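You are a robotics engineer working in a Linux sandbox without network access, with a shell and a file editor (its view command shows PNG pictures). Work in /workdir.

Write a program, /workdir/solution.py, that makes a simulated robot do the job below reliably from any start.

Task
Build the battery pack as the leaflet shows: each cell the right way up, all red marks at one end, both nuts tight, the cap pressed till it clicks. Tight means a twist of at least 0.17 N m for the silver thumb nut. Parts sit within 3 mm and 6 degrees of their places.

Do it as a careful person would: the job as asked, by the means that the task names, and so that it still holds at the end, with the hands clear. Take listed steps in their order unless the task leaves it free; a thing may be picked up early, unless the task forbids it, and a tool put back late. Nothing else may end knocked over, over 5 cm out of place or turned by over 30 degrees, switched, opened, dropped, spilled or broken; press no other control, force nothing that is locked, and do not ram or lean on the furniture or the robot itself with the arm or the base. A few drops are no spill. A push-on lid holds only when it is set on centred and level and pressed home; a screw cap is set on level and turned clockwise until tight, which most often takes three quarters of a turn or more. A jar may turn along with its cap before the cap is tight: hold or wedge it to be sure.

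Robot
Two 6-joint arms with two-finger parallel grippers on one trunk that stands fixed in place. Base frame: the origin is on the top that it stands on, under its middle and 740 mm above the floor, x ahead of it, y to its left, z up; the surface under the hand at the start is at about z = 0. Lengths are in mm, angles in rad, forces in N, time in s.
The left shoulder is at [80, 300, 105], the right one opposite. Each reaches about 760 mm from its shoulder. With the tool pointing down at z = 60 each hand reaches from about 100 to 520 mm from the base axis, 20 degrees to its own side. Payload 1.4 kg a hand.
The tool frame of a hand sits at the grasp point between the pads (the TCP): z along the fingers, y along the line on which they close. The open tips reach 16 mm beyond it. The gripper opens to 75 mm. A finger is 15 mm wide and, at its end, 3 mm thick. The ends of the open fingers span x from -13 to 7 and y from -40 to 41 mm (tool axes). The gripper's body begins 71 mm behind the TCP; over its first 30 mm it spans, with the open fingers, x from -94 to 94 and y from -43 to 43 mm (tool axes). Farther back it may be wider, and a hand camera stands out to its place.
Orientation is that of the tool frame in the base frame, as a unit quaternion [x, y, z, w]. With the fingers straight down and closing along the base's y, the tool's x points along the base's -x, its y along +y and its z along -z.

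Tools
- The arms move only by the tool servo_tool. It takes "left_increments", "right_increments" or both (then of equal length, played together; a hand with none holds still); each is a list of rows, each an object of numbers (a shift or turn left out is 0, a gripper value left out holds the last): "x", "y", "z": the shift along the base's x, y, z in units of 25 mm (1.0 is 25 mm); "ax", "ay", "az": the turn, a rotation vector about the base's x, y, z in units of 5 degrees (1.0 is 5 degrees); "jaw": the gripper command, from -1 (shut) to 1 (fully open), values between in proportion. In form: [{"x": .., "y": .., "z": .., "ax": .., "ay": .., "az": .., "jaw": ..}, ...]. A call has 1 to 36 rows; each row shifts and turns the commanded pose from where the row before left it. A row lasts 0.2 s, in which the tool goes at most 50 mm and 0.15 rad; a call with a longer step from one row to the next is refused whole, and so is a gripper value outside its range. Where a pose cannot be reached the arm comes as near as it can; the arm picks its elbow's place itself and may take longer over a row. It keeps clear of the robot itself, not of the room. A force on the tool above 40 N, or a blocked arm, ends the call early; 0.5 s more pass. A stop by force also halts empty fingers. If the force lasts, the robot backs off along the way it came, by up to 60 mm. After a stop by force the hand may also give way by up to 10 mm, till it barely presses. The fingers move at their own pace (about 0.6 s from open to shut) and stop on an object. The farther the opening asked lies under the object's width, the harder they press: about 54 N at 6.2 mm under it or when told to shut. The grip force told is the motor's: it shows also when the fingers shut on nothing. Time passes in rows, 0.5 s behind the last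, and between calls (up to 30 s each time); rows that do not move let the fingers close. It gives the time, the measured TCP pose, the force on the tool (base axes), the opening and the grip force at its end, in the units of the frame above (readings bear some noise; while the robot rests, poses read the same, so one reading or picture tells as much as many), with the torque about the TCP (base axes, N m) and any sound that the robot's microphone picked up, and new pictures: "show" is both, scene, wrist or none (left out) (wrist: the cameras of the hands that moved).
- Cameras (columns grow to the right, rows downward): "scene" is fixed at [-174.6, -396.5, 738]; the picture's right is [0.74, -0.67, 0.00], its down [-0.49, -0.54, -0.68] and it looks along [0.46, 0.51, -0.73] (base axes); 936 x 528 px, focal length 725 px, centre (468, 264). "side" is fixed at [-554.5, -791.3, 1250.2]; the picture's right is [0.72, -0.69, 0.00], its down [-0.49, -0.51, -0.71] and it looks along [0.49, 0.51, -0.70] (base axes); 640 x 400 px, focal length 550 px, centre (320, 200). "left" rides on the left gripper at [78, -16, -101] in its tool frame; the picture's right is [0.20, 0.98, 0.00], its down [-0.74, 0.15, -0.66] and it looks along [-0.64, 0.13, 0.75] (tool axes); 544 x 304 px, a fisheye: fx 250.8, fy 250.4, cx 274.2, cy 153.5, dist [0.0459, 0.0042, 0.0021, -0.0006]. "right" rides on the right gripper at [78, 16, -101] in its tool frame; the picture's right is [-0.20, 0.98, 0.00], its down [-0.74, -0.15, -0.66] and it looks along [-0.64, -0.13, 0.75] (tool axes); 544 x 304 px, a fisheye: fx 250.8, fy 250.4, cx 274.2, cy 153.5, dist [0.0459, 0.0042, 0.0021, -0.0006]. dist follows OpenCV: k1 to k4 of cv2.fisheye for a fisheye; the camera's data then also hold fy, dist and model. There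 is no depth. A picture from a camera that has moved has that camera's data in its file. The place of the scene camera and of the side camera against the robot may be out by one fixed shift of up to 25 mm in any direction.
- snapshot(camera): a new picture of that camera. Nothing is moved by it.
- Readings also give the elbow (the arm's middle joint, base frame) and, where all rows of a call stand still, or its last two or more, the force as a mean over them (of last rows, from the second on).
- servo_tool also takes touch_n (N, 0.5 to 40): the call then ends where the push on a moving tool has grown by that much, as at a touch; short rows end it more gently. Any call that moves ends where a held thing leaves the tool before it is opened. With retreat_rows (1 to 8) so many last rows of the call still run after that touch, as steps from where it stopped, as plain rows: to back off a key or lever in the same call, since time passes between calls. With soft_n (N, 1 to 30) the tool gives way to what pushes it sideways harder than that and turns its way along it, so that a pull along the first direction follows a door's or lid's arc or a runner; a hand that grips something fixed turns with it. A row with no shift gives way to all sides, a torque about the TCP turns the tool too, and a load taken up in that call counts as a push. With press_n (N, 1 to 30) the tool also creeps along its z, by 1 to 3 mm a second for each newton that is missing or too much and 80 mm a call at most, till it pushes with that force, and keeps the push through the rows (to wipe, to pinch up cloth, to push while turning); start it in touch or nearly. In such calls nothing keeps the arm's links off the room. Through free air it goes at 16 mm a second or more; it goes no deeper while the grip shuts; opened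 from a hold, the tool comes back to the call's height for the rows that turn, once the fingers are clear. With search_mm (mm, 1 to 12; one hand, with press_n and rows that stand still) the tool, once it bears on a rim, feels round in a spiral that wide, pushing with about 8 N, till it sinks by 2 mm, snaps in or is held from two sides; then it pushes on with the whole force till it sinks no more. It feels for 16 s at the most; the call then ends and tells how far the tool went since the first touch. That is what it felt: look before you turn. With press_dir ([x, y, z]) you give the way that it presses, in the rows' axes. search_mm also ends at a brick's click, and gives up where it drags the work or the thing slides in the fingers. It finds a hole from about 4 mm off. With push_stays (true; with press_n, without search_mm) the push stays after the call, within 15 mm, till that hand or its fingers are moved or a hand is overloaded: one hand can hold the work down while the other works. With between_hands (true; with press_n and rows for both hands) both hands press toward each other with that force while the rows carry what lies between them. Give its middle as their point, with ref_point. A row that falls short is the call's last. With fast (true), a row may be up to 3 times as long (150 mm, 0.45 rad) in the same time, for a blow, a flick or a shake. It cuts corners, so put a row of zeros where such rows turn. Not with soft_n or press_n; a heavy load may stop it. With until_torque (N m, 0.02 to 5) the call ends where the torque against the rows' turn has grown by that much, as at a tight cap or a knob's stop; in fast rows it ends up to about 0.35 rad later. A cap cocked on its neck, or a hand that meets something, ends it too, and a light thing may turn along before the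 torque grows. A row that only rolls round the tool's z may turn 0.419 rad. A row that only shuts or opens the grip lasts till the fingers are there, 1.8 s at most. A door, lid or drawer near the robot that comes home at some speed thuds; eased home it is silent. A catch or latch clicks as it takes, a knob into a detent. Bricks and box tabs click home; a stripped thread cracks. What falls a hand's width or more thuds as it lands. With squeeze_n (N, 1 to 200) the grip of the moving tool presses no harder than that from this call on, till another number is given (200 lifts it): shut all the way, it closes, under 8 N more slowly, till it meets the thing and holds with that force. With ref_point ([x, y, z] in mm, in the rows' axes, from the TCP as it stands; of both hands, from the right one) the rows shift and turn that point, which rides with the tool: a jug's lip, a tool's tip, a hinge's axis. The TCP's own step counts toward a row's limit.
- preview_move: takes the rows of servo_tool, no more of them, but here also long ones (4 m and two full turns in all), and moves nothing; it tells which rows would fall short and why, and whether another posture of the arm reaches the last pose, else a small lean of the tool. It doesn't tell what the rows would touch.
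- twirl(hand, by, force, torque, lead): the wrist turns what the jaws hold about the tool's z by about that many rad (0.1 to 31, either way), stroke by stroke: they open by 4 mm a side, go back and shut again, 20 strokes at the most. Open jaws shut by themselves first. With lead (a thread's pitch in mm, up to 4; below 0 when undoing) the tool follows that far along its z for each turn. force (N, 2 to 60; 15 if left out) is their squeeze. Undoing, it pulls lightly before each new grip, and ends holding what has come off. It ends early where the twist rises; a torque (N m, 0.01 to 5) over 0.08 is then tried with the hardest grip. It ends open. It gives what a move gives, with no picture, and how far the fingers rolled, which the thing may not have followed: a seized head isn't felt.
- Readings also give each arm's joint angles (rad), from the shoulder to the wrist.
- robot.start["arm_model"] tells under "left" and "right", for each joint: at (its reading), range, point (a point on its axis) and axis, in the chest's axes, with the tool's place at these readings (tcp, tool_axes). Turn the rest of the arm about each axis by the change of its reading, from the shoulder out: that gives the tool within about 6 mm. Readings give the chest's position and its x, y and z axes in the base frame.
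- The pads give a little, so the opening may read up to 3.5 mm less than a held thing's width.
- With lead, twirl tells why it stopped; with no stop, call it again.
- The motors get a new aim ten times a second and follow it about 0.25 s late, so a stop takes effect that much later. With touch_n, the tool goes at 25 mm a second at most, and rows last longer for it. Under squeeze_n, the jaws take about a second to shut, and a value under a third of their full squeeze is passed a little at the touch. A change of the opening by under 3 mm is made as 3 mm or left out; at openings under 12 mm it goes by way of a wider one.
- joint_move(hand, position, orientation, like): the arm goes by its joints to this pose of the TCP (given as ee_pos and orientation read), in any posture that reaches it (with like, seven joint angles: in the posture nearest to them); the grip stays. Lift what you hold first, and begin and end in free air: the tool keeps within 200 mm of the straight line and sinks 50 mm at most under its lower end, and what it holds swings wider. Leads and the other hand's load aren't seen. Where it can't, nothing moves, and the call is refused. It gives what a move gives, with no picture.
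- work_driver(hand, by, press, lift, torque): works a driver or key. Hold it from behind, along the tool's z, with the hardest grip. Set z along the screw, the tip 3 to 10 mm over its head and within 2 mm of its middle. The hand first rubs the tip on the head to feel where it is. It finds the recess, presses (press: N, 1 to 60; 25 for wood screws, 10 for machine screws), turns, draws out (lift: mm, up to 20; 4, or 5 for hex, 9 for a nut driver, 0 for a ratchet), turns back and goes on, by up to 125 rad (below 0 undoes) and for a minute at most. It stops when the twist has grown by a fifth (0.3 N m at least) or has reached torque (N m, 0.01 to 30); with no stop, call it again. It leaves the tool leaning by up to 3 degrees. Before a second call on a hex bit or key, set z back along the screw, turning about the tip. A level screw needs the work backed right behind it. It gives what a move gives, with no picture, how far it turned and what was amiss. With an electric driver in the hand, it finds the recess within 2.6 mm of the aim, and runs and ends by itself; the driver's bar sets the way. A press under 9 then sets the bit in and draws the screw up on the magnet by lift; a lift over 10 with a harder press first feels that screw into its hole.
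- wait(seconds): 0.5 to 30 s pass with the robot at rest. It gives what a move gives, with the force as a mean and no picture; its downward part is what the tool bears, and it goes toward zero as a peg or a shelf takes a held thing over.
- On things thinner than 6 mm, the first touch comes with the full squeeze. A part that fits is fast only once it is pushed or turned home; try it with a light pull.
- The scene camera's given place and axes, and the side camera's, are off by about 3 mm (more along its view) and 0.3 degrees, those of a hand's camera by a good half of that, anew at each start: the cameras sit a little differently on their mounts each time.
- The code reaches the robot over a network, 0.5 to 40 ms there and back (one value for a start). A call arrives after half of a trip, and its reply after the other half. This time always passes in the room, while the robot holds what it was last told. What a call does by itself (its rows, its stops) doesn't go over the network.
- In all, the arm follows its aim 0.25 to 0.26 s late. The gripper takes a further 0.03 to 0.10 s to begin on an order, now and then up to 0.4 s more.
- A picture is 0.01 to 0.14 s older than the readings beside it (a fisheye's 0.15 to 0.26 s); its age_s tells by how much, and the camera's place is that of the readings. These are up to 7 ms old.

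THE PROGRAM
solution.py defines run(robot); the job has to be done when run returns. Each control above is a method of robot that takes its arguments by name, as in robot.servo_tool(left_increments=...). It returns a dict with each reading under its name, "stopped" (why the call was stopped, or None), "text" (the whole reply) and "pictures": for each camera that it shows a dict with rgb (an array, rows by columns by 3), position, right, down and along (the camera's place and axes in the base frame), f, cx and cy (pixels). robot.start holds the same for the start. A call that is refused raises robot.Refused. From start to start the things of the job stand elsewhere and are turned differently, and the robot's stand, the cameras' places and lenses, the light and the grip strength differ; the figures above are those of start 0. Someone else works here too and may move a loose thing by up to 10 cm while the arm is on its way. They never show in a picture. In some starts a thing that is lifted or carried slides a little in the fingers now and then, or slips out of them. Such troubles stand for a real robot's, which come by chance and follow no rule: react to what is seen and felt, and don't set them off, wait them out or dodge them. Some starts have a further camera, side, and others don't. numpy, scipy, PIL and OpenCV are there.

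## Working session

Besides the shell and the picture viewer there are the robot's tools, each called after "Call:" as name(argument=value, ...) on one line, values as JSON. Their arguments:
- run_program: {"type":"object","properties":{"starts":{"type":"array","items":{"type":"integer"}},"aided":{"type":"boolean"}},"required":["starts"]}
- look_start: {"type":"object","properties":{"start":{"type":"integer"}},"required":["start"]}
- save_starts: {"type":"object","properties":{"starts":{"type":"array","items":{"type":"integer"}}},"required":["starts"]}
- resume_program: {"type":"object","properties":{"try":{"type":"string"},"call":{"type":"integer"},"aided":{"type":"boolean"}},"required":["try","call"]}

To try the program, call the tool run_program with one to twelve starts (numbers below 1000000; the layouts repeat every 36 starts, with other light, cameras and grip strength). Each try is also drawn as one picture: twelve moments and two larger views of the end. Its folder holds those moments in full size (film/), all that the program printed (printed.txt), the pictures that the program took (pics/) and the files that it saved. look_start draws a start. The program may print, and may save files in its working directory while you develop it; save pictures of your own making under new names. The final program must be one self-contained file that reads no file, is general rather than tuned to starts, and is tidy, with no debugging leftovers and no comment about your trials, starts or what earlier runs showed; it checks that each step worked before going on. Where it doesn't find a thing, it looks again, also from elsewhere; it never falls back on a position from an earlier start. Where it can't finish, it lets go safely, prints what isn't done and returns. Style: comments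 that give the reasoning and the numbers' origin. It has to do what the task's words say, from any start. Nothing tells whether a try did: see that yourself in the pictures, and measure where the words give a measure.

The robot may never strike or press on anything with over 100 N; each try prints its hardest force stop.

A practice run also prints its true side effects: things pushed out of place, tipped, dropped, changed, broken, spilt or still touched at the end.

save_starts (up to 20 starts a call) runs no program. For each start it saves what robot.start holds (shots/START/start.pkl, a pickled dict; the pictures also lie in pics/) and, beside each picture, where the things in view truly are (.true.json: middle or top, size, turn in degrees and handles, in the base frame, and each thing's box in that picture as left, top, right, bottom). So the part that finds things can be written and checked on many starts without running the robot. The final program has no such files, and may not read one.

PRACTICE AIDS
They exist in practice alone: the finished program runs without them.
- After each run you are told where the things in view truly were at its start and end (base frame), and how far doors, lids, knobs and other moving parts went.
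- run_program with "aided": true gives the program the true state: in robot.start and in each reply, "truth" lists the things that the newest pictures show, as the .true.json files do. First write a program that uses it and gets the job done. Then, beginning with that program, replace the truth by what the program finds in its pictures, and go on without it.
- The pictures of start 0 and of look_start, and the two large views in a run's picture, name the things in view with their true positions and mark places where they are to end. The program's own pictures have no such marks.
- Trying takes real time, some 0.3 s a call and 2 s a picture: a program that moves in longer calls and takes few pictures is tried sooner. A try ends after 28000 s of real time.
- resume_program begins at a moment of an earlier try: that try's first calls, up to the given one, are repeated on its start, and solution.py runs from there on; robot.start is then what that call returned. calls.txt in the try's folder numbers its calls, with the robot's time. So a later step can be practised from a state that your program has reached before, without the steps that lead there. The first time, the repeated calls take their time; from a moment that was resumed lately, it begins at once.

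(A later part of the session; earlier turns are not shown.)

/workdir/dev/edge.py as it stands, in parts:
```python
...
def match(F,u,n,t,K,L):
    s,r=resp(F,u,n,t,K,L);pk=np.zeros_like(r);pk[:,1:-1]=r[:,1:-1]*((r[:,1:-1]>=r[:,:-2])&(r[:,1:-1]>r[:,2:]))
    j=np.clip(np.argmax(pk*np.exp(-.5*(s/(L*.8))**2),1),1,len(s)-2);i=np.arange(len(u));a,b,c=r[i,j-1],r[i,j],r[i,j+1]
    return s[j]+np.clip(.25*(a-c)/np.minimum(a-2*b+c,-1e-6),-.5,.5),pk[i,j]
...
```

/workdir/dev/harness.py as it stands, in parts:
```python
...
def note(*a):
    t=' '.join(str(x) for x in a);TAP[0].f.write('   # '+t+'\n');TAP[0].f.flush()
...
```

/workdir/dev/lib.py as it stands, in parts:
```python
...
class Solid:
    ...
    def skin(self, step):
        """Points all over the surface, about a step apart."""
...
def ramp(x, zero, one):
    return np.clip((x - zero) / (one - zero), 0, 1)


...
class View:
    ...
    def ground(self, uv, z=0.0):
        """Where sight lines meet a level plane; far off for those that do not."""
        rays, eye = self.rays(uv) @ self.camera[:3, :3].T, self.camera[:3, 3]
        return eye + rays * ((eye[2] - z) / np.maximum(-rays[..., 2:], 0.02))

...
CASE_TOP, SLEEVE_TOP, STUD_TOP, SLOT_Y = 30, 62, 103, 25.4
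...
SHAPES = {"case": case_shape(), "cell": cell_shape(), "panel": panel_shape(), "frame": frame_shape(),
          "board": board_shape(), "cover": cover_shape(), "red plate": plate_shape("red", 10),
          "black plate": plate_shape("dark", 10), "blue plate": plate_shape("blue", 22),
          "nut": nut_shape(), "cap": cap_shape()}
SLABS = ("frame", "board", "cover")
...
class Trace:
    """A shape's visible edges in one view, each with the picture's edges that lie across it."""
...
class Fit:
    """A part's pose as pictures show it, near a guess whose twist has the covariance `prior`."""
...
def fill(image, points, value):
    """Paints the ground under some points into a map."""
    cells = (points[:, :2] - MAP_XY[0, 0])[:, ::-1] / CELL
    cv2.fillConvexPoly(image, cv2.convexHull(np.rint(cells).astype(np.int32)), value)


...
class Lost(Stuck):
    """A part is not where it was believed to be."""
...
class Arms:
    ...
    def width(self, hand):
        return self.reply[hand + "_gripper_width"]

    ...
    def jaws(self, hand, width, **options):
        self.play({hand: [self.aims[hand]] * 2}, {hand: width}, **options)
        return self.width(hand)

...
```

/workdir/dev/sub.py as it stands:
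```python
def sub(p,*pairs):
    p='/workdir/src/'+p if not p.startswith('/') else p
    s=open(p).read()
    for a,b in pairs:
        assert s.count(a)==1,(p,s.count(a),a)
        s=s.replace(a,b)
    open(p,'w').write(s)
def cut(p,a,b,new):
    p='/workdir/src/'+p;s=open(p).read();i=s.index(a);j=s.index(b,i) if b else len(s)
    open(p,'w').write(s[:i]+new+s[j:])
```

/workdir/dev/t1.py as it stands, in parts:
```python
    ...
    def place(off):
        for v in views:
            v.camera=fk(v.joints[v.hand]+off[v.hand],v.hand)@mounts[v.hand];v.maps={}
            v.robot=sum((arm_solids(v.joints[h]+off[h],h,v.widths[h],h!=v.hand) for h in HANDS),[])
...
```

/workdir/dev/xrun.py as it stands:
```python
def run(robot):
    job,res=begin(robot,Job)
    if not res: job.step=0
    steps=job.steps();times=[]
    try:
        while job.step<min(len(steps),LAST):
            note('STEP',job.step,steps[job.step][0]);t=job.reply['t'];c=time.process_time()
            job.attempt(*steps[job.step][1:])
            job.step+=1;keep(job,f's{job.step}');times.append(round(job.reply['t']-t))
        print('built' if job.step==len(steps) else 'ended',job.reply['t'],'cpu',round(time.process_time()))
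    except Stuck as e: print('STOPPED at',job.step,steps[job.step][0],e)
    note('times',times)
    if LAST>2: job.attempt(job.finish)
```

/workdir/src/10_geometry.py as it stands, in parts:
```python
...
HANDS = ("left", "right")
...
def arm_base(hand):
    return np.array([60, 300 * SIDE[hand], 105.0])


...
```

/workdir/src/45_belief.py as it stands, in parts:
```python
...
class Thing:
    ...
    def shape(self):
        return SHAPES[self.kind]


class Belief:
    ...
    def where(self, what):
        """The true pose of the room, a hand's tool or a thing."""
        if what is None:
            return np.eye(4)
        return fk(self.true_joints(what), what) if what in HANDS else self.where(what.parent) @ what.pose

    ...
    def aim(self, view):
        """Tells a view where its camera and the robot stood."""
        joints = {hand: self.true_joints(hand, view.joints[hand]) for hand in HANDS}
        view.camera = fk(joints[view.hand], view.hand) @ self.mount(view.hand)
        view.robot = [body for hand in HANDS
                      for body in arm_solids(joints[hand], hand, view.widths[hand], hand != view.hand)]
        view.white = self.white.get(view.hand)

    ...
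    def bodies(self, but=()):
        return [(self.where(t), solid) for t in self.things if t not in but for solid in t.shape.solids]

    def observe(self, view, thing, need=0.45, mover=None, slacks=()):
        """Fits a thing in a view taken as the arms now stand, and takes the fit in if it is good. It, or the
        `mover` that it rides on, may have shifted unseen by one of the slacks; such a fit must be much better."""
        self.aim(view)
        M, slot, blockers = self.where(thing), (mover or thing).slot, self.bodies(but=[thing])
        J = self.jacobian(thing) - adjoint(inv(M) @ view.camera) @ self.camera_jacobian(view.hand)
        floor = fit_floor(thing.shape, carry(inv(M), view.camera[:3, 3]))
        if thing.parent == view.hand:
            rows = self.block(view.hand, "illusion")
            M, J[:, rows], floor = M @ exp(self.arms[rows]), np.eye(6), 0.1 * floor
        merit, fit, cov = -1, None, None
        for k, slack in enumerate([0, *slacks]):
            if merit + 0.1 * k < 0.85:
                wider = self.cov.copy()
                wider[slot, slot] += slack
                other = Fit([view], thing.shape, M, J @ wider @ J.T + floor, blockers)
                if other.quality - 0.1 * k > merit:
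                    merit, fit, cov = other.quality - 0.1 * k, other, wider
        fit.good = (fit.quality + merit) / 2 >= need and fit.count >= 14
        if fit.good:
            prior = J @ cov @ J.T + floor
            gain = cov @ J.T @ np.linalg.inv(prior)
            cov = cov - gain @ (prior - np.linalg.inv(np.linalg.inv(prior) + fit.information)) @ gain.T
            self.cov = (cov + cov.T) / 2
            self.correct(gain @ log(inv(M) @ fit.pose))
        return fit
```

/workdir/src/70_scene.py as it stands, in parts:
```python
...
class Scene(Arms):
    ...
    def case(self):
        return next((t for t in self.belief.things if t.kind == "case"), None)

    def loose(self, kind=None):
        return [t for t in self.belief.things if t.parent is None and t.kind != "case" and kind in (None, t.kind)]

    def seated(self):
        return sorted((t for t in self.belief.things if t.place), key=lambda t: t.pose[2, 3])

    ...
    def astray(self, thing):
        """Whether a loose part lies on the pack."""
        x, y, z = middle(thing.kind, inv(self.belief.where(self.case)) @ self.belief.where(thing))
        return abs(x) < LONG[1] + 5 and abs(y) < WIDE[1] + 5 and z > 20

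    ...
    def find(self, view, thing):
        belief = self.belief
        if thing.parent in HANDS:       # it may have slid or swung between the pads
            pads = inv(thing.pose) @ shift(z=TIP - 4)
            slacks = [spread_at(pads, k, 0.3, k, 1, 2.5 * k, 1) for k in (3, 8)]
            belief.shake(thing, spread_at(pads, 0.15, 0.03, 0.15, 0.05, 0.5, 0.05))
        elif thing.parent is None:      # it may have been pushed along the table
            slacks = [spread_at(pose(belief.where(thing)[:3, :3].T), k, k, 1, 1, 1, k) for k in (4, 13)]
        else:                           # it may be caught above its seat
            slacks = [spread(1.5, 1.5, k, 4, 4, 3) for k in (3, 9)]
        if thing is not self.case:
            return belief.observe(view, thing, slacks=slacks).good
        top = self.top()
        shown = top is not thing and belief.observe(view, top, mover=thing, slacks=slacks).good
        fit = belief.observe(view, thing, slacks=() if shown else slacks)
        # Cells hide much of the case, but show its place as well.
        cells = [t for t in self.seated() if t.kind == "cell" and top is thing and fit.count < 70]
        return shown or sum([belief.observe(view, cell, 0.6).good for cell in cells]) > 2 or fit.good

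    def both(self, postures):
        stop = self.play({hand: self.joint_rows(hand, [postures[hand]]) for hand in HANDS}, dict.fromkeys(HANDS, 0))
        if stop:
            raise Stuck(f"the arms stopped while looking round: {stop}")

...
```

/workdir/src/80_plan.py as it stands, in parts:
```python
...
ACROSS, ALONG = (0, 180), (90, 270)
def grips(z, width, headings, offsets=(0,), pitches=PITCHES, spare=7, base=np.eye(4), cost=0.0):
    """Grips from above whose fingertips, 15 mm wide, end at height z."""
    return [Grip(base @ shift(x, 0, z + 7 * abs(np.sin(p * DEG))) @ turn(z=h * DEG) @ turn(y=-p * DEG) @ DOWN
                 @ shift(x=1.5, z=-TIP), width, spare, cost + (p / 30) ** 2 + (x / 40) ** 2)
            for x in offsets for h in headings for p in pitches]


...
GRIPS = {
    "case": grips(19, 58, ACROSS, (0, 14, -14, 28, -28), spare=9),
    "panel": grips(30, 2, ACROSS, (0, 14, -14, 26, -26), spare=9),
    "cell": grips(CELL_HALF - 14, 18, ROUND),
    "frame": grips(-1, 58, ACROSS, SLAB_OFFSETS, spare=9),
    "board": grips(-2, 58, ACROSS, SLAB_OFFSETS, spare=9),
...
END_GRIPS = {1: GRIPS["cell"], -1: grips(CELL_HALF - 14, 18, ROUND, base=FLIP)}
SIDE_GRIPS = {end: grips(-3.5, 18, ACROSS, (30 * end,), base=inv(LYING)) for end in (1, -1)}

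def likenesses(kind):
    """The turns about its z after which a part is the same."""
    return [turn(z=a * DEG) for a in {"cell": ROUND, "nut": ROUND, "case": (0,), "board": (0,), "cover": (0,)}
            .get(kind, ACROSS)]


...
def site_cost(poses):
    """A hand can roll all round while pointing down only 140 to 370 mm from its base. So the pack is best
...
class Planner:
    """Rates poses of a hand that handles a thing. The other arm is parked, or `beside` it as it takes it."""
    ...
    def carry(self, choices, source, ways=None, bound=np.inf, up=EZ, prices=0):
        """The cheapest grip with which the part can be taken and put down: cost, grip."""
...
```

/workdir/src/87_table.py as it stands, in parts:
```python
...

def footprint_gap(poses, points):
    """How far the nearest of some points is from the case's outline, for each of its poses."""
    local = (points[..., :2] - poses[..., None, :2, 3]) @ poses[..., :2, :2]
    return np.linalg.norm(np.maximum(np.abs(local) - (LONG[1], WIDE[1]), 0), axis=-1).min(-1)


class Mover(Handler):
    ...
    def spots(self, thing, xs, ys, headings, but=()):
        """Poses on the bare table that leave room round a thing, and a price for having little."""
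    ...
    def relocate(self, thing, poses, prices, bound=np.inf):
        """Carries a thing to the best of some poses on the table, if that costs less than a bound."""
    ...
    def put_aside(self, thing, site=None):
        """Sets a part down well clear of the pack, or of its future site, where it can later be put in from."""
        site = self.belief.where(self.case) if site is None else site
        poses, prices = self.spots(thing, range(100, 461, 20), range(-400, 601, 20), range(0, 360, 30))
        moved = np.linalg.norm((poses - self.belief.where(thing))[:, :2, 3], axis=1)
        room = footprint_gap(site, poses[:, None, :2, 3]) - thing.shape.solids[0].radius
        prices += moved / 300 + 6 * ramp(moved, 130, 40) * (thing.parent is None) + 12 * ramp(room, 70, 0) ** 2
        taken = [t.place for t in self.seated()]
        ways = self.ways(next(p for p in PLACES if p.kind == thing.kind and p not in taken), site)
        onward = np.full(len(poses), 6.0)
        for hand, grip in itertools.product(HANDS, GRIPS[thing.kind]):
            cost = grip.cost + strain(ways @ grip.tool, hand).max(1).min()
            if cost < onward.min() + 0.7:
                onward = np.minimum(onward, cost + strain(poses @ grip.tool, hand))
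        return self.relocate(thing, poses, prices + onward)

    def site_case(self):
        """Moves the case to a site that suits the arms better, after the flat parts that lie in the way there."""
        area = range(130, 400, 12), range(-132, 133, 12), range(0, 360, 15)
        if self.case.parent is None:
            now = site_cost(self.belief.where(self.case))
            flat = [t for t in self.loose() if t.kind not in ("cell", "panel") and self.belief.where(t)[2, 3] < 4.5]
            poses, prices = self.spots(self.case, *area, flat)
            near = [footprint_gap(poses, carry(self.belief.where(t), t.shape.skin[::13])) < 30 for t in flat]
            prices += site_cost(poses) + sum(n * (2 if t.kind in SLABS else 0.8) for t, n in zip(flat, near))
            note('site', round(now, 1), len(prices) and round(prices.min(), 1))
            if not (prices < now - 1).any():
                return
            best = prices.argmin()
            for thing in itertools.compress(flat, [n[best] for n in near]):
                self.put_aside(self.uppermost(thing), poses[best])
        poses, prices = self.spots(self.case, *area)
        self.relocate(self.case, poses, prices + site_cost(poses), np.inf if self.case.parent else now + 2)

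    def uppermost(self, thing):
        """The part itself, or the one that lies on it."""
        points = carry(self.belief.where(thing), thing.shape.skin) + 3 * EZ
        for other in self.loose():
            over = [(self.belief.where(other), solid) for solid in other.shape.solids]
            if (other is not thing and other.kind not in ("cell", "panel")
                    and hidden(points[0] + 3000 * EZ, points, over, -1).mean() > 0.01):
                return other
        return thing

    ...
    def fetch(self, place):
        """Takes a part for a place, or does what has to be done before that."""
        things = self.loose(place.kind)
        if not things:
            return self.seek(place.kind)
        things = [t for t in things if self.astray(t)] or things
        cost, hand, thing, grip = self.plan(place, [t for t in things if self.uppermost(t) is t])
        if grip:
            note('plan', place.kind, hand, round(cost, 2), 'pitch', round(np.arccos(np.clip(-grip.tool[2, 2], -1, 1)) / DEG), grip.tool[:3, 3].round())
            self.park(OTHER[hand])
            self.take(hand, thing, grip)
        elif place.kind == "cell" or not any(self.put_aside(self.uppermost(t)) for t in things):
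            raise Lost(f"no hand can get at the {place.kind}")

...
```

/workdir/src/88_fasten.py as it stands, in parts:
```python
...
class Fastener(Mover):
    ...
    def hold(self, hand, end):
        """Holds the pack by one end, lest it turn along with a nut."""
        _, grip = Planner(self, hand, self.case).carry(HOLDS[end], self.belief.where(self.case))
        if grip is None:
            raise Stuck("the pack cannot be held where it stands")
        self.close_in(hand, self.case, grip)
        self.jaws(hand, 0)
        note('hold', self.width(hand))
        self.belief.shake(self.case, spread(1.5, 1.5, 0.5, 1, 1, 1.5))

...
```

```bash
cd /workdir && cat src/35_shapes.py src/50_survey.py
```

```text
# ------------------------------------------------------------------ shapes

EX, EY, EZ = np.eye(3)
FLAT = np.zeros(3)


class Shape:
    """A part as the edges that a camera can see of it, and as solids.

    An edge sample has a place, a tangent, the way into its own face, that face's normal and the
    normal of the face beyond it, the colours on its two sides and which side is lighter (if known).
    """

    def __init__(self):
        self.samples, self.tubes, self.solids, self.raised = [], [], [], []

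    def edge(self, at, tangent, inward, normal, beyond, colour, outside="any", lighter=0, crease=True,
             window=(0, 0, 0, 0)):
        self.samples.append(np.r_[at, tangent, inward, normal, beyond, COLOUR_NAMES.index(colour),
                                  COLOUR_NAMES.index(outside), lighter, crease, window])

    def line(self, a, b, step, trim, *rest, **more):
        a, b = np.asarray(a, float), np.asarray(b, float)
        length = np.linalg.norm(b - a)
        count = max(2, int((length - 2 * trim) / step) + 1)
        for t in np.linspace(trim, length - trim, count) if length > 2 * trim + 1 else ():
            self.edge(a + t * unit(b - a), unit(b - a), *rest, **more)

    def box(self, xs, ys, zs, colour, step=7, trim=2.0, lighter=0, raised=False, crease=True):
        solid = cuboid(xs, ys, zs)
        (self.raised if raised else self.solids).append(solid)
        ends, axes = np.array([xs, ys, zs], float), np.eye(3)
        for face, other, run in itertools.permutations(range(3)):
            for i, j in itertools.product((0, 1), repeat=2):
                a, b = np.zeros(3), np.zeros(3)
                a[face] = b[face] = ends[face, i]
                a[other] = b[other] = ends[other, j]
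                a[run], b[run] = ends[run]
                beyond = axes[other] * (2 * j - 1)
                self.line(a, b, step, trim, -beyond, axes[face] * (2 * i - 1), beyond, colour,
                          lighter=lighter, crease=crease and face == 2)

    def patch(self, xs, ys, z, colour, outside, step=4, lighter=0):
        for x, sign in zip(xs, (1, -1)):
            self.line((x, ys[0], z), (x, ys[1], z), step, 2, sign * EX, EZ, FLAT, colour, outside, lighter)
        for y, sign in zip(ys, (1, -1)):
            self.line((xs[0], y, z), (xs[1], y, z), step, 2, sign * EY, EZ, FLAT, colour, outside, lighter)

    @staticmethod
    def ring(x, y, z, r, count):
        for angle in (np.arange(count) + 0.5) * 2 * np.pi / count:
            out = np.array([np.cos(angle), np.sin(angle), 0])
            yield np.array([x, y, z]) + r * out, np.cross(EZ, out), out

    def spot(self, x, y, z, r, colour, outside, count=8, lighter=0, up=1):
        for at, tangent, out in self.ring(x, y, z, r, count):
            self.edge(at, tangent, -out, up * EZ, FLAT, colour, outside, lighter)

    def bore(self, x, y, zs, r, colour, count=12, lighter=1):
        """A hole right through: the near rim and, through it, the far wall's end."""
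        for near, far, up in ((zs[1], zs[0], EZ), (zs[0], zs[1], -EZ)):
            for at, tangent, out in self.ring(x, y, near, r, count):
                self.edge(at, tangent, out, up, -out, colour, lighter=lighter, crease=False)
                self.edge(at + (far - near) * EZ, tangent, up, -out, -up, colour, lighter=lighter,
                          crease=False, window=(x, y, near, r - 0.7))

    def cylinder(self, x, y, zs, r, colour, count=16, ends=(True, True), step=6, lighter=0, raised=False):
        (self.raised if raised else self.solids).append(prism(x, y, r, zs))
        self.tubes += [(x, y, z, r, COLOUR_NAMES.index(colour), lighter)
                       for z in np.linspace(zs[0] + 2, zs[1] - 2, max(2, int((zs[1] - zs[0]) / step)))]
        for z, up, shown in zip(zs, (-EZ, EZ), ends):
            for at, tangent, out in self.ring(x, y, z, r, count) if shown else ():
                self.edge(at, tangent, -out, up, out, colour, lighter=lighter)
                self.edge(at, tangent, -up, out, up, colour, lighter=lighter, crease=False)

    def done(self):
        self.samples, self.tubes = np.array(self.samples), np.array(self.tubes).reshape(-1, 6)
        self.solids += self.raised
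        self.skin = np.concatenate([s.skin(4) for s in self.solids])
        self.corners = np.concatenate([s.corners for s in self.solids])
        return self

    def facing(self, eye):
        """The samples that face an eye given in the part's axes, with the cylinders' outlines."""
        s = self.samples.copy()
        sight = unit(eye - s[:, :3])
        crease = (sight * s[:, 12:15]).sum(1) > 0.03
        keep = ((sight * s[:, 9:12]).sum(1) > 0.03) & (~crease | (s[:, 18] > 0))
        s[crease, 16], s[crease, 17] = s[crease, 15], 0
        through = s[:, :2] + sight[:, :2] * ((s[:, 21] - s[:, 2]) / (sight[:, 2] + 1e-9))[:, None]
        keep &= (s[:, 22] == 0) | (np.linalg.norm(through - s[:, 19:21], axis=1) < s[:, 22])
        out, t = [s[keep]], self.tubes
        to = np.c_[eye[:2] - t[:, :2], np.zeros(len(t))]
        lean = (t[:, 3] / np.linalg.norm(to, axis=1))[:, None]
        for side in (1, -1):
            radial = unit(to) * lean + side * np.cross(EZ, unit(to)) * np.sqrt(np.abs(1 - lean ** 2))
            rows = np.zeros((len(t), s.shape[1]))
            rows[:, :3], rows[:, 5], rows[:, 6:9] = t[:, :3] + t[:, 3:4] * radial, 1, -radial
            rows[:, 15], rows[:, 17] = t[:, 4], t[:, 5]
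            # Seen nearly end on, a glossy side mirrors what is behind it and shows no outline.
            out.append(rows[np.linalg.norm(to, axis=1) > 0.45 * np.abs(eye[2] - t[:, 2]) + t[:, 3]])
        s = np.concatenate(out)
        lifted = s[:, :3] + 1.5 * unit(eye - s[:, :3])
        return s[~hidden(eye, lifted, [(np.eye(4), solid) for solid in self.raised], -0.6)]


# The sizes below were measured in the hand cameras' pictures. A part's origin is the middle of its
# underside (a cell's: its middle, with the red end up) and the red marks lie toward -x.
LONG, WIDE = (-70, 70), (-29, 29)
CELL_HOLES = [(x, y) for x in (-36, -12, 12, 36) for y in (-12, 12)]
STUDS = (-60, 60)
CASE_TOP, SLEEVE_TOP, STUD_TOP, SLOT_Y = 30, 62, 103, 25.4
CELL_RADIUS, CELL_HALF, PLUG_X = 9, 32.5, -12


def red_marks(shape, z, outside):
    for ys in ((13.5, 23.5), (-23.5, -13.5)):
        shape.patch((-68, -52), ys, z, "red", outside, step=3)


def case_shape():
    s = Shape()
    s.box(LONG, WIDE, (0, CASE_TOP), "dark", trim=6)
    red_marks(s, CASE_TOP, "dark")
    for x, y in CELL_HOLES:
        for at, tangent, out in s.ring(x, y, CASE_TOP, 9.5, 12):
            s.edge(at, tangent, out, EZ, FLAT, "dark", lighter=1)
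    for x in STUDS:
        s.cylinder(x, 0, (CASE_TOP, SLEEVE_TOP), 5.5, "dark", ends=(False, False), raised=True)
        s.cylinder(x, 0, (SLEEVE_TOP, STUD_TOP), 3, "any", count=8, ends=(False, True), raised=True)
    return s.done()


def cell_shape():
    s = Shape()
    s.cylinder(0, 0, (-CELL_HALF, 19.5), CELL_RADIUS, "teal", ends=(False, False), step=4)
    for at, tangent, out in s.ring(0, 0, -CELL_HALF, CELL_RADIUS, 16):
        s.edge(at, tangent, EZ, out, -EZ, "teal", crease=False)
    s.spot(0, 0, -CELL_HALF, 6.7, "any", "any", count=14, up=-1)
    s.cylinder(0, 0, (19.5, 32), CELL_RADIUS, "red", ends=(False, True), step=3)
    for at, tangent, out in s.ring(0, 0, 19.5, CELL_RADIUS, 16):
        s.edge(at, tangent, EZ, out, FLAT, "red", "teal")
    s.spot(0, 0, CELL_HALF, 4, "any", "red", count=10)
    return s.done()


def panel_shape():
    s = Shape()
    s.box((-45, 45), (-1, 1), (0, 50), "yellow", step=4, crease=False)
    return s.done()


def frame_shape():
    s = Shape()
    s.box(LONG, WIDE, (0, 5.3), "pale", trim=6, lighter=1)
    for x, y in CELL_HOLES:
        s.bore(x, y, (0, 5.3), 9.5, "pale")
    for x in STUDS:
        s.bore(x, 0, (0, 5.3), 3.3, "pale", count=10)
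    return s.done()


def board_shape():
    s = Shape()
    s.box(LONG, WIDE, (0, 3.5), "green", step=5, trim=5, crease=False)
    red_marks(s, 3.5, "green")
    for x in STUDS:
        s.bore(x, 0, (0, 3.5), 3.3, "green", count=10, lighter=0)
    for x in (-30, -18, -6, 6):
        s.patch((x - 4.5, x + 4.5), (5.7, 16.3), 5, "dark", "green", step=3)
    s.patch((24, 36), (-2, 10), 5, "dark", "green", step=3)
    return s.done()


def cover_shape():
    s = Shape()
    s.box(LONG, WIDE, (0, 9), "dark", step=5, trim=6)
    red_marks(s, 9, "dark")
    for x in STUDS:
        s.spot(x, 0, 9, 3.2, "dark", "dark", count=10, lighter=-1)
    s.box((PLUG_X - 7.8, PLUG_X + 7.8), (-3.8, 3.8), (9, 17.5), "brass", step=2.5, raised=True)
    return s.done()


def plate_shape(colour, half):
    s = Shape()
    s.box((-half, half), (-22.5, 22.5), (0, 2.2), "copper", step=4, trim=3, crease=False)
    s.box((2.5 - half, half - 2.5), (-16.7, 16.7), (2.2, 11.8), colour, step=4, raised=True)
    s.spot(0, 0, 12, 3.7, "brass", colour)
    return s.done()


def nut_shape():
    s = Shape()
    s.cylinder(0, 0, (2, 12), 12.3, "any", count=28, step=3)      # it mirrors, so it may look dark too
    for z, up in ((0, -1), (12, 1)):
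        s.spot(0, 0, z, 3.2, "any", "any", count=12, lighter=-1, up=up)
    return s.done()


def cap_shape():
    s = Shape()
    s.box((-10.7, 10.7), (-6.5, 6.5), (0, 13.7), "orange", step=2.5)
    return s.done()


SHAPES = {"case": case_shape(), "cell": cell_shape(), "panel": panel_shape(), "frame": frame_shape(),
          "board": board_shape(), "cover": cover_shape(), "red plate": plate_shape("red", 10),
          "black plate": plate_shape("dark", 10), "blue plate": plate_shape("blue", 22),
          "nut": nut_shape(), "cap": cap_shape()}
SLABS = ("frame", "board", "cover")
# ------------------------------------------------------------------ survey

# The table as far as the arms reach it, in maps of 2 mm cells; a row is one x.
CELL = 2.0
MAP_X, MAP_Y = np.arange(-40, 680, CELL), np.arange(-720, 800, CELL)
MAP_XY = grid(MAP_X, MAP_Y).reshape(len(MAP_X), len(MAP_Y), 2)
IN_REACH = np.any([np.linalg.norm(MAP_XY - arm_base(hand)[:2], axis=-1) < 620 for hand in HANDS], 0)


def map_window(view, reach=400):
    x, y = view.camera[:2, 3]
    return (slice(*np.searchsorted(MAP_X, (x - reach, x + reach))),
            slice(*np.searchsorted(MAP_Y, (y - reach, y + reach))))


def fill(image, points, value):
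    """Paints the ground under some points into a map."""
    cells = (points[:, :2] - MAP_XY[0, 0])[:, ::-1] / CELL
    cv2.fillConvexPoly(image, cv2.convexHull(np.rint(cells).astype(np.int32)), value)


def map_pixels(view, z):
    """The window of the map that a view covers, its pixels at height z, and how well each is seen."""
    window = map_window(view)
    xy = MAP_XY[window]
    points = np.concatenate([xy, np.full(xy.shape[:2] + (1,), z)], -1)
    uv = view.project(points)
    steep = unit(view.camera[:3, 3] - points)[..., 2]
    return window, uv, (sample(view.free(), uv) > 0.99) * view.inside(uv) * ramp(steep, 0.6, 1) ** 2


def matched_rays(views):
    """Pairs of sight lines to the same speck, found in the pictures laid flat on the table."""
    sift, found = cv2.SIFT_create(500, contrastThreshold=0.03), []
    for view in views:
        window, uv, seen = map_pixels(view, 10)
        flat = sample(cv2.cvtColor(view.rgb, cv2.COLOR_RGB2GRAY), uv)
        mask = cv2.erode((seen > 0).astype(np.uint8), np.ones((9, 9)))
        # Laid flat, all pictures are turned alike, so the specks need no angle.
        keys = [cv2.KeyPoint(*k, 0, 1, o) for *k, o in sorted({(*k.pt, k.size, k.octave)
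                                                               for k in sift.detect(flat, mask)})]
        keys, codes = sift.compute(flat, keys)
        if keys:
            at = np.array([k.pt for k in keys])[:, ::-1] * CELL + MAP_XY[window][0, 0]
            found.append((view, at, unit(codes), view.rays(view.project(np.c_[at, np.full(len(at), 10)]))))
    pairs = []
    for (a, at_a, code_a, rays_a), (b, at_b, code_b, rays_b) in itertools.combinations(found, 2):
        likeness = code_a @ code_b.T * (np.linalg.norm(at_a[:, None] - at_b, axis=2) < 70)
        best, ranked = likeness.argmax(1), np.sort(likeness, 1)
        good = (ranked[:, -1] > 0.88) & (likeness.argmax(0)[best] == np.arange(len(best)))
        good &= 1 - ranked[:, -1] < 0.6 * (1 - ranked[:, -2])
        pairs += [(views.index(a), views.index(b), rays_a[i], rays_b[best[i]]) for i in np.nonzero(good)[0]]
    return [np.array(column) for column in zip(*pairs)]


def calibrate(views, belief):
    """Finds the arms' errors, and each view's own, that make matched sight lines meet."""
    ia, ib, rays_a, rays_b = matched_rays(views)

    def misses(a, b, slack):
        ea, eb = a[ia, :3, 3], b[ib, :3, 3]
        ra, rb = np.einsum("nij,nj->ni", a[ia, :3, :3], rays_a), np.einsum("nij,nj->ni", b[ib, :3, :3], rays_b)
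        # Most specks are some 8 mm high. Another height only shifts the two along one line.
        gap = (ea + ra * (8 - ea[:, 2:]) / ra[:, 2:] - eb - rb * (8 - eb[:, 2:]) / rb[:, 2:])[:, :2]
        drift = ra[:, :2] / ra[:, 2:] - rb[:, :2] / rb[:, 2:]
        along = unit(drift)
        return np.r_[(gap[:, 0] * along[:, 1] - gap[:, 1] * along[:, 0]) / slack,
                     (gap * along).sum(1) / (slack + 10 * np.linalg.norm(drift, axis=1))]

    n, start = len(belief.arms), belief.arms.copy()
    prior = np.diag(np.r_[np.zeros(n), np.tile(1 / WOBBLE ** 2, len(views))])
    prior[:n, :n] = np.linalg.inv(belief.cov[:n, :n])
    x = np.zeros(len(prior))
    for slack in (16, 12, 9, 6, 4, 3, 2, 1.5, 1.5, 1.5, 1.5, 1.5):
        chain = np.zeros((len(views), 6, len(x)))
        for i, view in enumerate(views):
            own, wobble = slice(n + 6 * i, n + 6 * i + 6), belief.block(view.hand, "wobble")
            belief.arms = start + x[:n]
            belief.arms[wobble] = x[own]
            belief.joints = dict(view.joints)
            belief.aim(view)
            chain[i, :, :n] = belief.camera_jacobian(view.hand)[:, :n]
            chain[i, :, own], chain[i, :, wobble] = chain[i, :, wobble], 0
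        cameras = np.array([view.camera for view in views])
        miss, J = misses(cameras, cameras, slack), 0
        for k in range(6):
            moved = cameras @ exp(1e-5 * np.eye(6)[k])
            J = (J + (misses(moved, cameras, slack) - miss)[:, None] / 1e-5 * chain[np.tile(ia, 2), k]
                 + (misses(cameras, moved, slack) - miss)[:, None] / 1e-5 * chain[np.tile(ib, 2), k])
        weight = 1 / (1 + miss ** 2) ** 2
        information = (J.T * weight) @ J + prior
        x -= np.linalg.solve(information, (J.T * weight) @ miss + prior @ x)
    # One speck is in many pairs, so the result is less sure than their number says.
    belief.cov[:n, :n] = np.linalg.inv(0.1 * information + 0.9 * prior)[:n, :n]
    belief.arms = start + x[:n]


class Mosaics:
    """Colour grades of all survey pictures, laid on level planes and averaged."""

    def __init__(self, views):
        self.views, self.laid, self.maps = views, {}, {}

    def __call__(self, colour, z):
        if z not in self.laid:
            self.laid[z] = [map_pixels(view, z) for view in self.views]
        if (colour, z) not in self.maps:
            total, weight = np.zeros((2,) + MAP_XY.shape[:2], np.float32)
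            for view, (window, uv, seen) in zip(self.views, self.laid[z]):
                seen = seen * (0.15 if view.dazzled() else 1)
                total[window] += seen * sample(view.colour(colour), uv)
                weight[window] += seen
            self.maps[colour, z] = total / (weight + 1e-4)
        return self.maps[colour, z]


def boxes(*spans):
    return lambda x, y: np.any([(x0 <= x) & (x <= x1) & (y0 <= y) & (y <= y1) for x0, x1, y0, y1 in spans], 0)


def discs(r, *centres):
    return lambda x, y: np.any([np.hypot(x - cx, y - cy) <= r for cx, cy in centres or [(0, 0)]], 0)


def without(a, b):
    return lambda x, y: a(x, y) & ~b(x, y)


def border(half_x, half_y, gap=3, width=5):
    a, b = half_x + gap, half_y + gap
    return without(boxes((-a - width, a + width, -b - width, b + width)), boxes((-a, a, -b, b)))


MARKS = boxes((-68, -52, 13, 24), (-68, -52, -24, -13))
BETWEEN_MARKS = boxes((-68, -52, -8, 8), (-46, -36, -26, 26))
SLAB = without(boxes((-68, 68, -27, 27)), MARKS)
HOLES = discs(7, *CELL_HOLES)
WEB = without(SLAB, discs(11, *CELL_HOLES))
PLATE_ENDS = boxes((-6, 6, 7, 16), (-6, 6, -16, -7))
ALONE = ("table", 12, border(10, 22, 6), boxes((-10, 10, -22, 22)), 0.7)
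LYING = turn(y=np.pi / 2)

# How a part shows from above: its kind, its pose, the turn after which it looks the same, and clues.
# A clue is a colour, a height, where that colour is, where it is not, and the step that counts in full.
LOOKS = (
    ("case", shift(), 360, (("red", 30, MARKS, BETWEEN_MARKS, 0.6), ("dark", 30, WEB, None, 1),
                            ("light", 30, WEB, HOLES, 0.25))),
    ("cover", shift(z=6), 360, (("red", 14, MARKS, BETWEEN_MARKS, 0.6), ("dark", 14, SLAB, None, 1),
                                ("brass", 22, boxes((-20, -4, -4, 4)), SLAB, 0.6))),
    ("board", shift(z=6), 360, (("red", 8, MARKS, BETWEEN_MARKS, 0.6), ("green", 8, SLAB, border(70, 29), 0.8))),
    ("frame", shift(z=4), 180, (("light", 8, WEB, HOLES, 0.6), ("pale", 8, WEB, None, 1))),
    ("red plate", shift(), 180, (("red", 8, boxes((-8, 8, -19, 19)), border(10, 22), 0.8),)),
    ("blue plate", shift(), 180, (("blue", 8, boxes((-20, 20, -19, 19)), None, 1),)),
    ("black plate", shift(), 180, (("black", 12, boxes((-7, 7, -16, 16)), border(10, 22), 0.6),
                                   ("brass", 12, discs(4), PLATE_ENDS, 0.3), ALONE)),
    ("black plate", shift(), 180, (("black", 12, PLATE_ENDS, None, 0.6), ("bright", 12, discs(4), PLATE_ENDS, 0.35),
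                                   ("copper", 12, border(7, 16, 0, 7), PLATE_ENDS, 0.25), ALONE)),      # in a glare
    ("nut", shift(), 0, (("light", 8, without(discs(10), discs(5)), discs(2.5), 0.6),
                         ("light", 8, without(discs(10), discs(5)), without(discs(17), discs(13)), 0.5))),
    ("cap", shift(), 180, (("orange", 8, boxes((-10, 10, -6, 6)), border(10, 6), 0.8),)),
    ("cell", shift(z=36), 0, (("red", 62, discs(9), without(discs(22), discs(15)), 0.7),)),
    ("cell", shift(z=14) @ LYING, 360, (("teal", 14, boxes((-32, 19, -8, 8)), border(32, 9), 0.8),
                                        ("red", 14, boxes((21, 32, -8, 8)), None, 0.8))),
    ("panel", shift(z=6), 180, (("yellow", 46, boxes((-44, 44, -2, 2)), border(45, 9), 0.6),)),
)


def candidates(mosaics, period, clues, most, within=IN_REACH):
    """The best places and headings for a look, as (score, pose)."""
    def kernel(region, angle):
        axis = np.arange(-88, 88.1, 1.0)
        x, y = np.meshgrid(axis, axis, indexing="ij")
        c, s = np.cos(angle), np.sin(angle)
        mask = cv2.blur(region(c * x + s * y, c * y - s * x).astype(np.float32), (3, 3))[::2, ::2]
        return mask / mask.sum()

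    best, best_angle = np.zeros((2,) + MAP_XY.shape[:2], np.float32)
    for angle in np.arange(0, max(period, 1), 9) * DEG:
        score = 1
        for colour, z, inside, outside, full in clues:
            k = kernel(inside, angle) - (kernel(outside, angle) if outside else 0)
            cut = 44 - np.abs(np.array(np.nonzero(k)) - 44).max()
            k = k[cut:89 - cut, cut:89 - cut]
            score = score * np.clip(cv2.filter2D(mosaics(colour, z), -1, k) / full, 0.03, 1.2)
        best_angle[score > best] = angle
        best = np.maximum(best, score)
    best, out = best ** (1 / len(clues)) * within, []
    for _ in range(most):
        at = np.unravel_index(best.argmax(), best.shape)
        if best[at] < 0.25:
            break
        out.append((float(best[at]), shift(*MAP_XY[at]) @ turn(z=best_angle[at])))
        cv2.circle(best, (int(at[1]), int(at[0])), 9, 0, -1)
    return out


def best_views(views, M, most):
    def merit(view):
        uv = view.project(carry(M, grid((-25, 0, 25), (-25, 0, 25), (10,))))
        return (np.mean(view.inside(uv) * sample(view.free(), uv)) ** 2 * (0.5 if view.dazzled() else 1)
                / np.linalg.norm(view.camera[:3, 3] - M[:3, 3]))
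    return sorted(views, key=merit, reverse=True)[:most]


WOOD_TOP = 14       # the trays, racks and stands are about this high
COUNTS = {**dict.fromkeys(SHAPES, 1), "cell": 8, "panel": 2, "nut": 2}


def middle(kind, M):
    return carry(M, SHAPES[kind].solids[0].centre if kind != "cell" else np.zeros(3))


def detect(mosaics, wanted, fixed, doubt):
    """Kinds and poses of up to so many loose parts of each kind. `fixed` are bodies known to be there, and
    `doubt` tells how good a fit has to be for a kind at a pose."""
    fits, found, bodies = [], [], list(fixed)
    for kind, rest, period, clues in LOOKS:
        for score, M in candidates(mosaics, period, clues, wanted[kind] + 5) if wanted[kind] else ():
            slab = SHAPES[kind].solids[0].radius > 60       # these may lie aslant on other things
            prior = spread(3, 3, 5, 7, 5, 5) if slab else spread(2, 2, 3, 4, 4, 5)
            fit = Fit(best_views(mosaics.views, M, 4), SHAPES[kind], M @ rest, prior, fixed, 1.2)
            fits.append((fit.quality * np.sqrt(min(score, 1)), kind, fit.pose))
    for merit, kind, M in sorted(fits, key=lambda f: -f[0]):
        centre = middle(kind, M)
        taken = any(solid.distance(carry(inv(B), centre)) < 1.5 for B, solid in bodies)
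        if merit > doubt(kind, M) and not taken and sum(k == kind for k, *_ in found) < wanted[kind]:
            found.append((kind, M, merit))
            bodies += [(M, solid) for solid in SHAPES[kind].solids]
    return found


def terrain(views, bodies):
    """A height for each cell of the map that all else than the parts is taken to stay under."""
    table, wood, weight = np.zeros((3,) + MAP_XY.shape[:2], np.float32)
    under = np.zeros(MAP_XY.shape[:2], np.uint8)
    outlines = [carry(M, solid.corners) for M, solid in bodies]
    for corners in outlines:
        fill(under, corners, 1)
    for view in views:
        parts = np.zeros(view.rgb.shape[:2], np.uint8)
        for corners in outlines:
            uv = view.project((corners[:, None] + corners).reshape(-1, 3) / 2)
            if view.inside(uv, -20).any():
                cv2.fillConvexPoly(parts, cv2.convexHull(np.rint(uv).astype(np.int32)), 1)
        window, uv, seen = map_pixels(view, 4)
        seen = seen * (sample(cv2.dilate(parts, np.ones((7, 7))), uv) == 0) * (0.15 if view.dazzled() else 1)
        table[window] += seen * sample(view.colour("table"), uv)
        wood[window] += seen * sample(view.colour("wood"), uv)
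        weight[window] += seen
    under = cv2.dilate(under, np.ones((7, 7))) > 0
    table, wood = table / (weight + 1e-3), wood / (weight + 1e-3)
    unknown = ((table + wood < 0.5) & ~under).astype(np.uint8)
    unknown = cv2.morphologyEx(unknown, cv2.MORPH_OPEN, np.ones((3, 3)))
    # Pale paper passes for table, so a leaflet, far off and wide, is taken to fill all behind its front.
    far = cv2.morphologyEx(unknown * (MAP_XY[..., 0] > 470), cv2.MORPH_CLOSE, np.ones((5, 21)))
    front = cv2.morphologyEx(np.maximum.accumulate(far, 0), cv2.MORPH_OPEN, np.ones((1, 100)))
    unknown |= front
    # Things stand no taller than they look wide from several sides; the leaflet slopes at some 65 degrees.
    inward = cv2.distanceTransform(unknown, cv2.DIST_L2, 5) * CELL
    wooden = cv2.morphologyEx(((wood > 0.4) & ~under).astype(np.uint8), cv2.MORPH_OPEN, np.ones((2, 2)))
    return np.maximum(np.minimum(unknown * (8 + 2.4 * inward), 300), wooden * WOOD_TOP)
```

View /workdir/v/a.png

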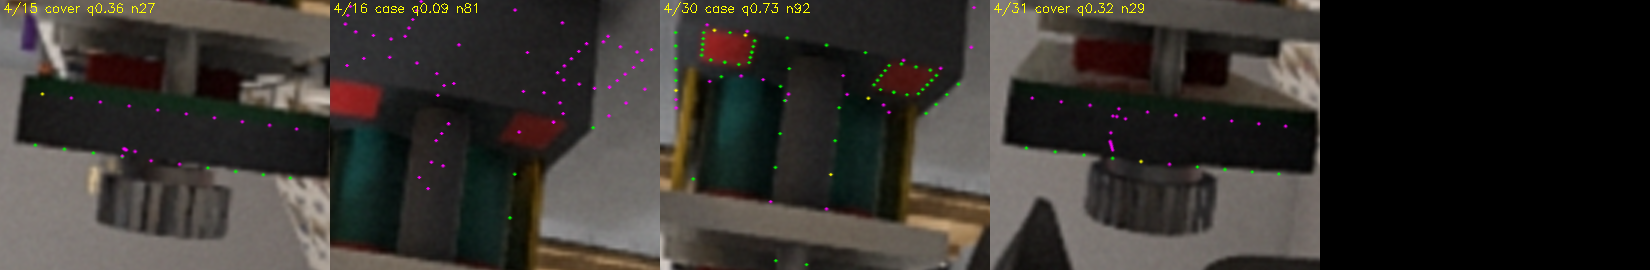

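```bash
cd /workdir && for r in 037_start0 037_start4 037_start5 037_start9; do echo == $r; grep -E "times|FAILED|left the tool|thud|heard" runs/$r/trace.txt | cut -c1-260; done; python3 - <<'E'
import re,collections
for r in ['037_start5','037_start9']:
    t0=0;acc=collections.Counter();n=collections.Counter()
    for l in open(f'/workdir/runs/{r}/trace.txt'):
        m=re.match(r'(\d+) t([\d.]+) (\S+)',l)
        if m:
            t=float(m[2]);k='>'.join(m[3].split('>')[-2:]);acc[k]+=t-t0;n[k]+=1;t0=t
    print(r,round(t0),[(k,round(v),n[k]) for k,v in acc.most_common(22)])
E
```

```text
== 037_start0
   # FAILED the board is not where it was
   # FAILED the nut does not sit in its place
   # FAILED the nut is not where it was
   # FAILED the nut does not go in
   # FAILED the nut does not go in
   # FAILED the nut does not go in
   # FAILED the nut does not go in
   # times [45, 91, 29, 25, 34, 34, 57, 66, 30, 34, 66, 93, 28, 42, 32, 45, 107, 24]
== 037_start4
637 t1088.5 attempt>fit>insert>release>jaws n2  r[278.3, -49.5, 121.0] F[1, 0, 1] w31.4  heard: thud
   # FAILED the nut does not sit in its place
   # FAILED no hand can get at the nut
   # FAILED no hand can get at the nut
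   # FAILED no hand can get at the nut
   # FAILED no hand can get at the nut
   # FAILED no hand can get at the nut
   # times [45, 42, 26, 30, 27, 31, 55, 80, 35, 38, 57, 106, 34, 42, 23, 32, 33, 27, 42, 171]
== 037_start5
   # FAILED the nut is not where it was
   # FAILED the frame does not go in
   # FAILED the frame does not sit in its place
   # FAILED the frame does not sit in its place
831 t1151.4 attempt>fit>bring>fetch>take>withdraw>glide n4  l[374.4, -42.7, 56.7] F[0, -1, 1] w0.0 stopped in row 4 (left hand): the held thing left the tool; the commanded pose is now the measured one stopped in row 4 (left hand): the held thing left the tool
   # FAILED the board slipped from the fingers
   # FAILED the fingers missed the cover
   # FAILED the right arm stopped on its way: stopped in row 21 (right hand): the arm was blocked (arm near the robot's body); the commanded pose is now the measured one
   # FAILED the fingers missed the nut
   # FAILED the pack cannot be held where it stands
   # FAILED the pack cannot be held where it stands
   # FAILED the pack cannot be held where it stands
   # FAILED the pack cannot be held where it stands
   # FAILED the pack cannot be held where it stands
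   # FAILED the pack cannot be held where it stands
   # times [45, 178, 32, 26, 37, 34, 64, 60, 28, 30, 66, 69, 282, 41, 37, 80, 135, 67, 28, 179, 34]
== 037_start9
176 t295.4 attempt>fit>bring>hand_over>travel n16  r[254.7, 77.0, 115.8] F[1, 2, 1] w0.0 stopped in row 6 (right hand): the held thing left the tool; the commanded pose is now the measured one stopped in row 6 (right hand): the held thing left the tool; the co
   # FAILED the cell slipped from the fingers
   # FAILED the fingers missed the cover
   # FAILED the right arm stopped on its way: stopped in row 17 (right hand): the arm was blocked (arm near the robot's body); the commanded pose is now the measured one
   # FAILED the right arm stopped on its way: out of reach
   # FAILED the right arm stopped on its way: out of reach
   # FAILED the right arm stopped on its way: out of reach
   # FAILED the fingers missed the cover
   # times [45, 41, 27, 26, 31, 40, 63, 154, 26, 26, 69, 60, 29, 41, 27, 42, 31]
037_start5 1557 [('close_in>travel', 224, 36), ('enter>settle', 161, 214), ('see>look', 135, 184), ('screw>sweep', 112, 16), ('look_round>both', 111, 37), ('approach>travel', 110, 27), ('park>travel', 110, 23), ('>lower', 102, 84), ('withdraw>glide', 84, 65), ('close_in>glide', 70, 66), ('enter>glide', 65, 62), ('close_in>settle', 47, 63), ('hand_over>travel', 43, 4), ('shut>jaws', 40, 32), ('set_down>travel', 27, 6), ('look_round>look', 22, 30), ('release>jaws', 21, 20), ('screw>jaws', 18, 16), ('set_down>glide', 13, 10), ('screw>travel', 8, 1), ('back_off>jaws', 8, 7), ('look_round>travel', 8, 4)]
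037_start9 857 [('close_in>travel', 183, 34), ('see>look', 85, 121), ('park>travel', 82, 17), ('approach>travel', 81, 18), ('look_round>both', 73, 25), ('withdraw>glide', 55, 44), ('close_in>glide', 47, 46), ('hand_over>travel', 40, 5), ('enter>settle', 39, 52), ('>lower', 38, 35), ('enter>glide', 28, 23), ('shut>jaws', 28, 23), ('close_in>settle', 25, 34), ('release>jaws', 16, 15), ('look_round>look', 14, 20), ('back_off>jaws', 7, 7), ('take>jaws', 5, 4), ('look_round>travel', 4, 2), ('set_down>glide', 3, 2), ('set_down>travel', 2, 1), ('set_down>jaws', 1, 1)]
```

```bash
cd /workdir && cat > /tmp/e1.py <<'E'
from sub import *
sub('45_belief.py',("""                other = Fit([view], thing.shape, M, J @ wider @ J.T + floor, blockers)
                if other.quality - 0.1 * k > merit:
                    merit, fit, cov = other.quality - 0.1 * k, other, wider
""","""                other = Fit([view], thing.shape, M, J @ wider @ J.T + floor, blockers)
                worth = other.quality * (ramp(other.count, 10, 34) if k else 1) - 0.1 * k       # few edges fit anywhere
                if worth > merit:
                    merit, fit, cov = worth, other, wider
"""))
cut('70_scene.py',"        top = self.top()\n        shown = top is not","    def both(",'''        # Of the case and the part on top of it, the one that shows more edges leads.
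        belief.aim(view)
        shown, top = False, self.top()
        edges = {t: len(Trace(view, t.shape, belief.where(t), belief.bodies(but=[t])).s) for t in (thing, top)}
        for part in sorted(edges, key=edges.get, reverse=True):
            shown |= belief.observe(view, part, mover=thing, slacks=() if shown or edges[part] < 40 else slacks).good
        # Cells hide much of the case, but show its place as well.
        cells = [t for t in self.seated() if t.kind == "cell" and top is thing and edges[thing] < 70]
        return sum([belief.observe(view, cell, 0.6).good for cell in cells]) > 2 or shown

''')
sub('88_fasten.py',("""        self.jaws(hand, 0)
        note('hold', self.width(hand))
""","""        if abs(self.jaws(hand, 0) - grip.width) > 4:
            raise Lost("the fingers missed the pack")
"""))
sub('80_plan.py',('''"case": grips(19, 58, ACROSS, (0, 14, -14, 28, -28), spare=9),''','''"case": grips(19, 58, ACROSS, (0, 14, -14, 28, -28), spare=9) + grips(25, 58, ACROSS, (0, 14, -14), (0, -8), 9, cost=1),'''),
('''def likenesses(kind):''','''def grips_on(kind, M):
    """The grips that a part offers as it lies."""
    if kind != "cell":
        return GRIPS[kind]
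    return SIDE_GRIPS[1] + SIDE_GRIPS[-1] if abs(M[2, 2]) < 0.7 else END_GRIPS[np.sign(M[2, 2])]


def likenesses(kind):'''))
cut('87_table.py',"    def site_case(self):","    def uppermost(",'''    def shut_in(self, thing, site):
        """Whether a part would be hard to get at with the pack built at a site, all else being gone."""
        belief, M = self.belief, self.belief.where(thing)
        if footprint_gap(site, M[None, :2, 3]) > 130:
            return False
        real, costs = (belief.things, self.ground), []
        belief.things, self.ground = [thing], self.ground.copy()
        for top in (0, 66 if thing.kind in ("cell", "panel") else STUD_TOP):
            fill(self.ground, carry(site, self.case_outline), top)
            costs.append(min(Planner(self, hand, thing).carry(grips_on(thing.kind, M), M)[0] for hand in HANDS))
        belief.things, self.ground = real
        return costs[1] > costs[0] + 3

    def site_case(self):
        """Moves the case to a site that suits the arms better, after the flat parts that would be in its way."""
        if self.case.parent is None:
            now, things = site_cost(self.belief.where(self.case)), self.loose()
            flat = [t for t in things if t.kind not in ("cell", "panel") and self.belief.where(t)[2, 3] < 4.5]
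            poses, prices = self.spots(self.case, *SITES, flat)
            gaps = np.array([footprint_gap(poses, carry(self.belief.where(t), t.shape.skin[::13])) for t in things])
            needs = np.array([[30.0 * (t in flat)] for t in things])       # how much room each part needs
            dues = np.array([6 if t not in flat else 2 if t.kind in SLABS else 0.8 for t in things])
            prices += site_cost(poses)
            for _ in range(12):
                totals = prices + dues @ (gaps < needs)
                note('site', round(now, 1), len(prices) and round(totals.min(), 1))
                if not (totals < now - 1).any():
                    return
                best = totals.argmin()
                cramped = [i for i, t in enumerate(things) if gaps[i, best] >= needs[i] and self.shut_in(t, poses[best])]
                if not cramped:
                    break
                needs[cramped, 0] = gaps[cramped, best] + 10
            for thing, close in zip(things, gaps[:, best] < needs[:, 0]):
                if close and thing in flat:
                    self.put_aside(self.uppermost(thing), poses[best])
        poses, prices = self.spots(self.case, *SITES)
        if self.case.parent is None:
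            prices += 4 * ramp(np.linalg.norm(poses[:, :2, 3] - site[:2, 3], axis=1), 0, 60)
        self.relocate(self.case, poses, prices + site_cost(poses), np.inf if self.case.parent else now + 2)

    def make_room(self, thing):
        """Moves a flat neighbour, or else the pack, away from a part that no hand can get at."""
        at = self.belief.where(thing)[None, :2, 3]
        gaps = {t: np.linalg.norm(carry(self.belief.where(t), t.shape.skin)[:, :2] - at, axis=1).min()
                for t in self.loose() if t is not thing and t.kind not in ("cell", "panel")}
        if self.shut_in(thing, self.belief.where(self.case)) and not self.astray(thing):
            poses, prices = self.spots(self.case, *SITES)
            if self.relocate(self.case, poses, prices + site_cost(poses) + 20 * ramp(footprint_gap(poses, at), 130, 30)):
                return True
        return any(self.put_aside(t) for t in sorted(gaps, key=gaps.get) if gaps[t] < 60)

''')
sub('87_table.py',("""                if close and thing in flat:
                    self.put_aside(self.uppermost(thing), poses[best])
""","""                if close and thing in flat:
                    self.put_aside(self.uppermost(thing), site)
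"""),("""                best = totals.argmin()
                cramped = [i for i, t in enumerate(things) if gaps[i, best] >= needs[i] and self.shut_in(t, poses[best])]
""","""                best = totals.argmin()
                site = poses[best]
                cramped = [i for i, t in enumerate(things) if gaps[i, best] >= needs[i] and self.shut_in(t, site)]
"""),("carry(site, self.case_outline)","carry(site, SHAPES[\"case\"].corners)"),
("""        elif place.kind == "cell" or not any(self.put_aside(self.uppermost(t)) for t in things):
""","""        elif not (place.kind not in ("cell", "panel") and any(self.put_aside(self.uppermost(t)) for t in things)
                  or self.failures and any(map(self.make_room, things))):
"""),
("""        prices += moved / 300 + 6""","""        prices += 3 * ramp(np.linalg.norm(poses[:, None, :2, 3] - FEET, axis=2), 220, 130).sum(1)
        prices += moved / 300 + 6"""),
("def footprint_gap(","""SITES = range(130, 400, 12), range(-132, 133, 12), range(0, 360, 15)      # x, y and heading of the pack
FEET = np.array([(-40, 0)] + [arm_base(hand)[:2] for hand in HANDS])        # the robot's own parts


def footprint_gap("""))
E
./py /tmp/e1.py && python3 build.py dev/harness.py dev/xrun.py dev/one.py && (time ./py dev/dry.py 037_start5) 2>&1 | tail -20
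```

```text
2426 lines
== 037_start5 case [342.   6.] 3 missing [] cpu 81 sim 639
1:site 33.9 1.6; 1:site 33.9 1.7; 1:site 33.9 2.1; 1:relocate nut left 1.29 pitch 0 [ 1.  1. 19.]; 1:set down [280. 340.   0.] 150; 1:relocate black plate left 3.05 pitch 24 [-5.  0. 22.]; 1:set down [380. 300.   0.] -90; 1:relocate case left 0.82 pitch 16 [-6.  0. 36.]; 1:set down [130.  24.   0.] -90; 17:relocate cover right 1.64 pitch 12 [16.  0. 18.]; 17:set down [340. -40.   0.] 150; 19:FAILED the fingers missed the pack; 19:SURVEY; 19:FAILED the fingers missed the pack; 19:GAVE UP run the first nut down; 21:FAILED the pack cannot be held where it stands; 21:FAILED the pack cannot be held where it stands; 21:GAVE UP tighten the second nut; 22:FAILED the pack cannot be held where it stands; 22:FAILED the pack cannot be held where it stands; 22:GAVE UP tighten the first nut

real	1m21.137s
user	1m24.643s
sys	0m0.072s
```

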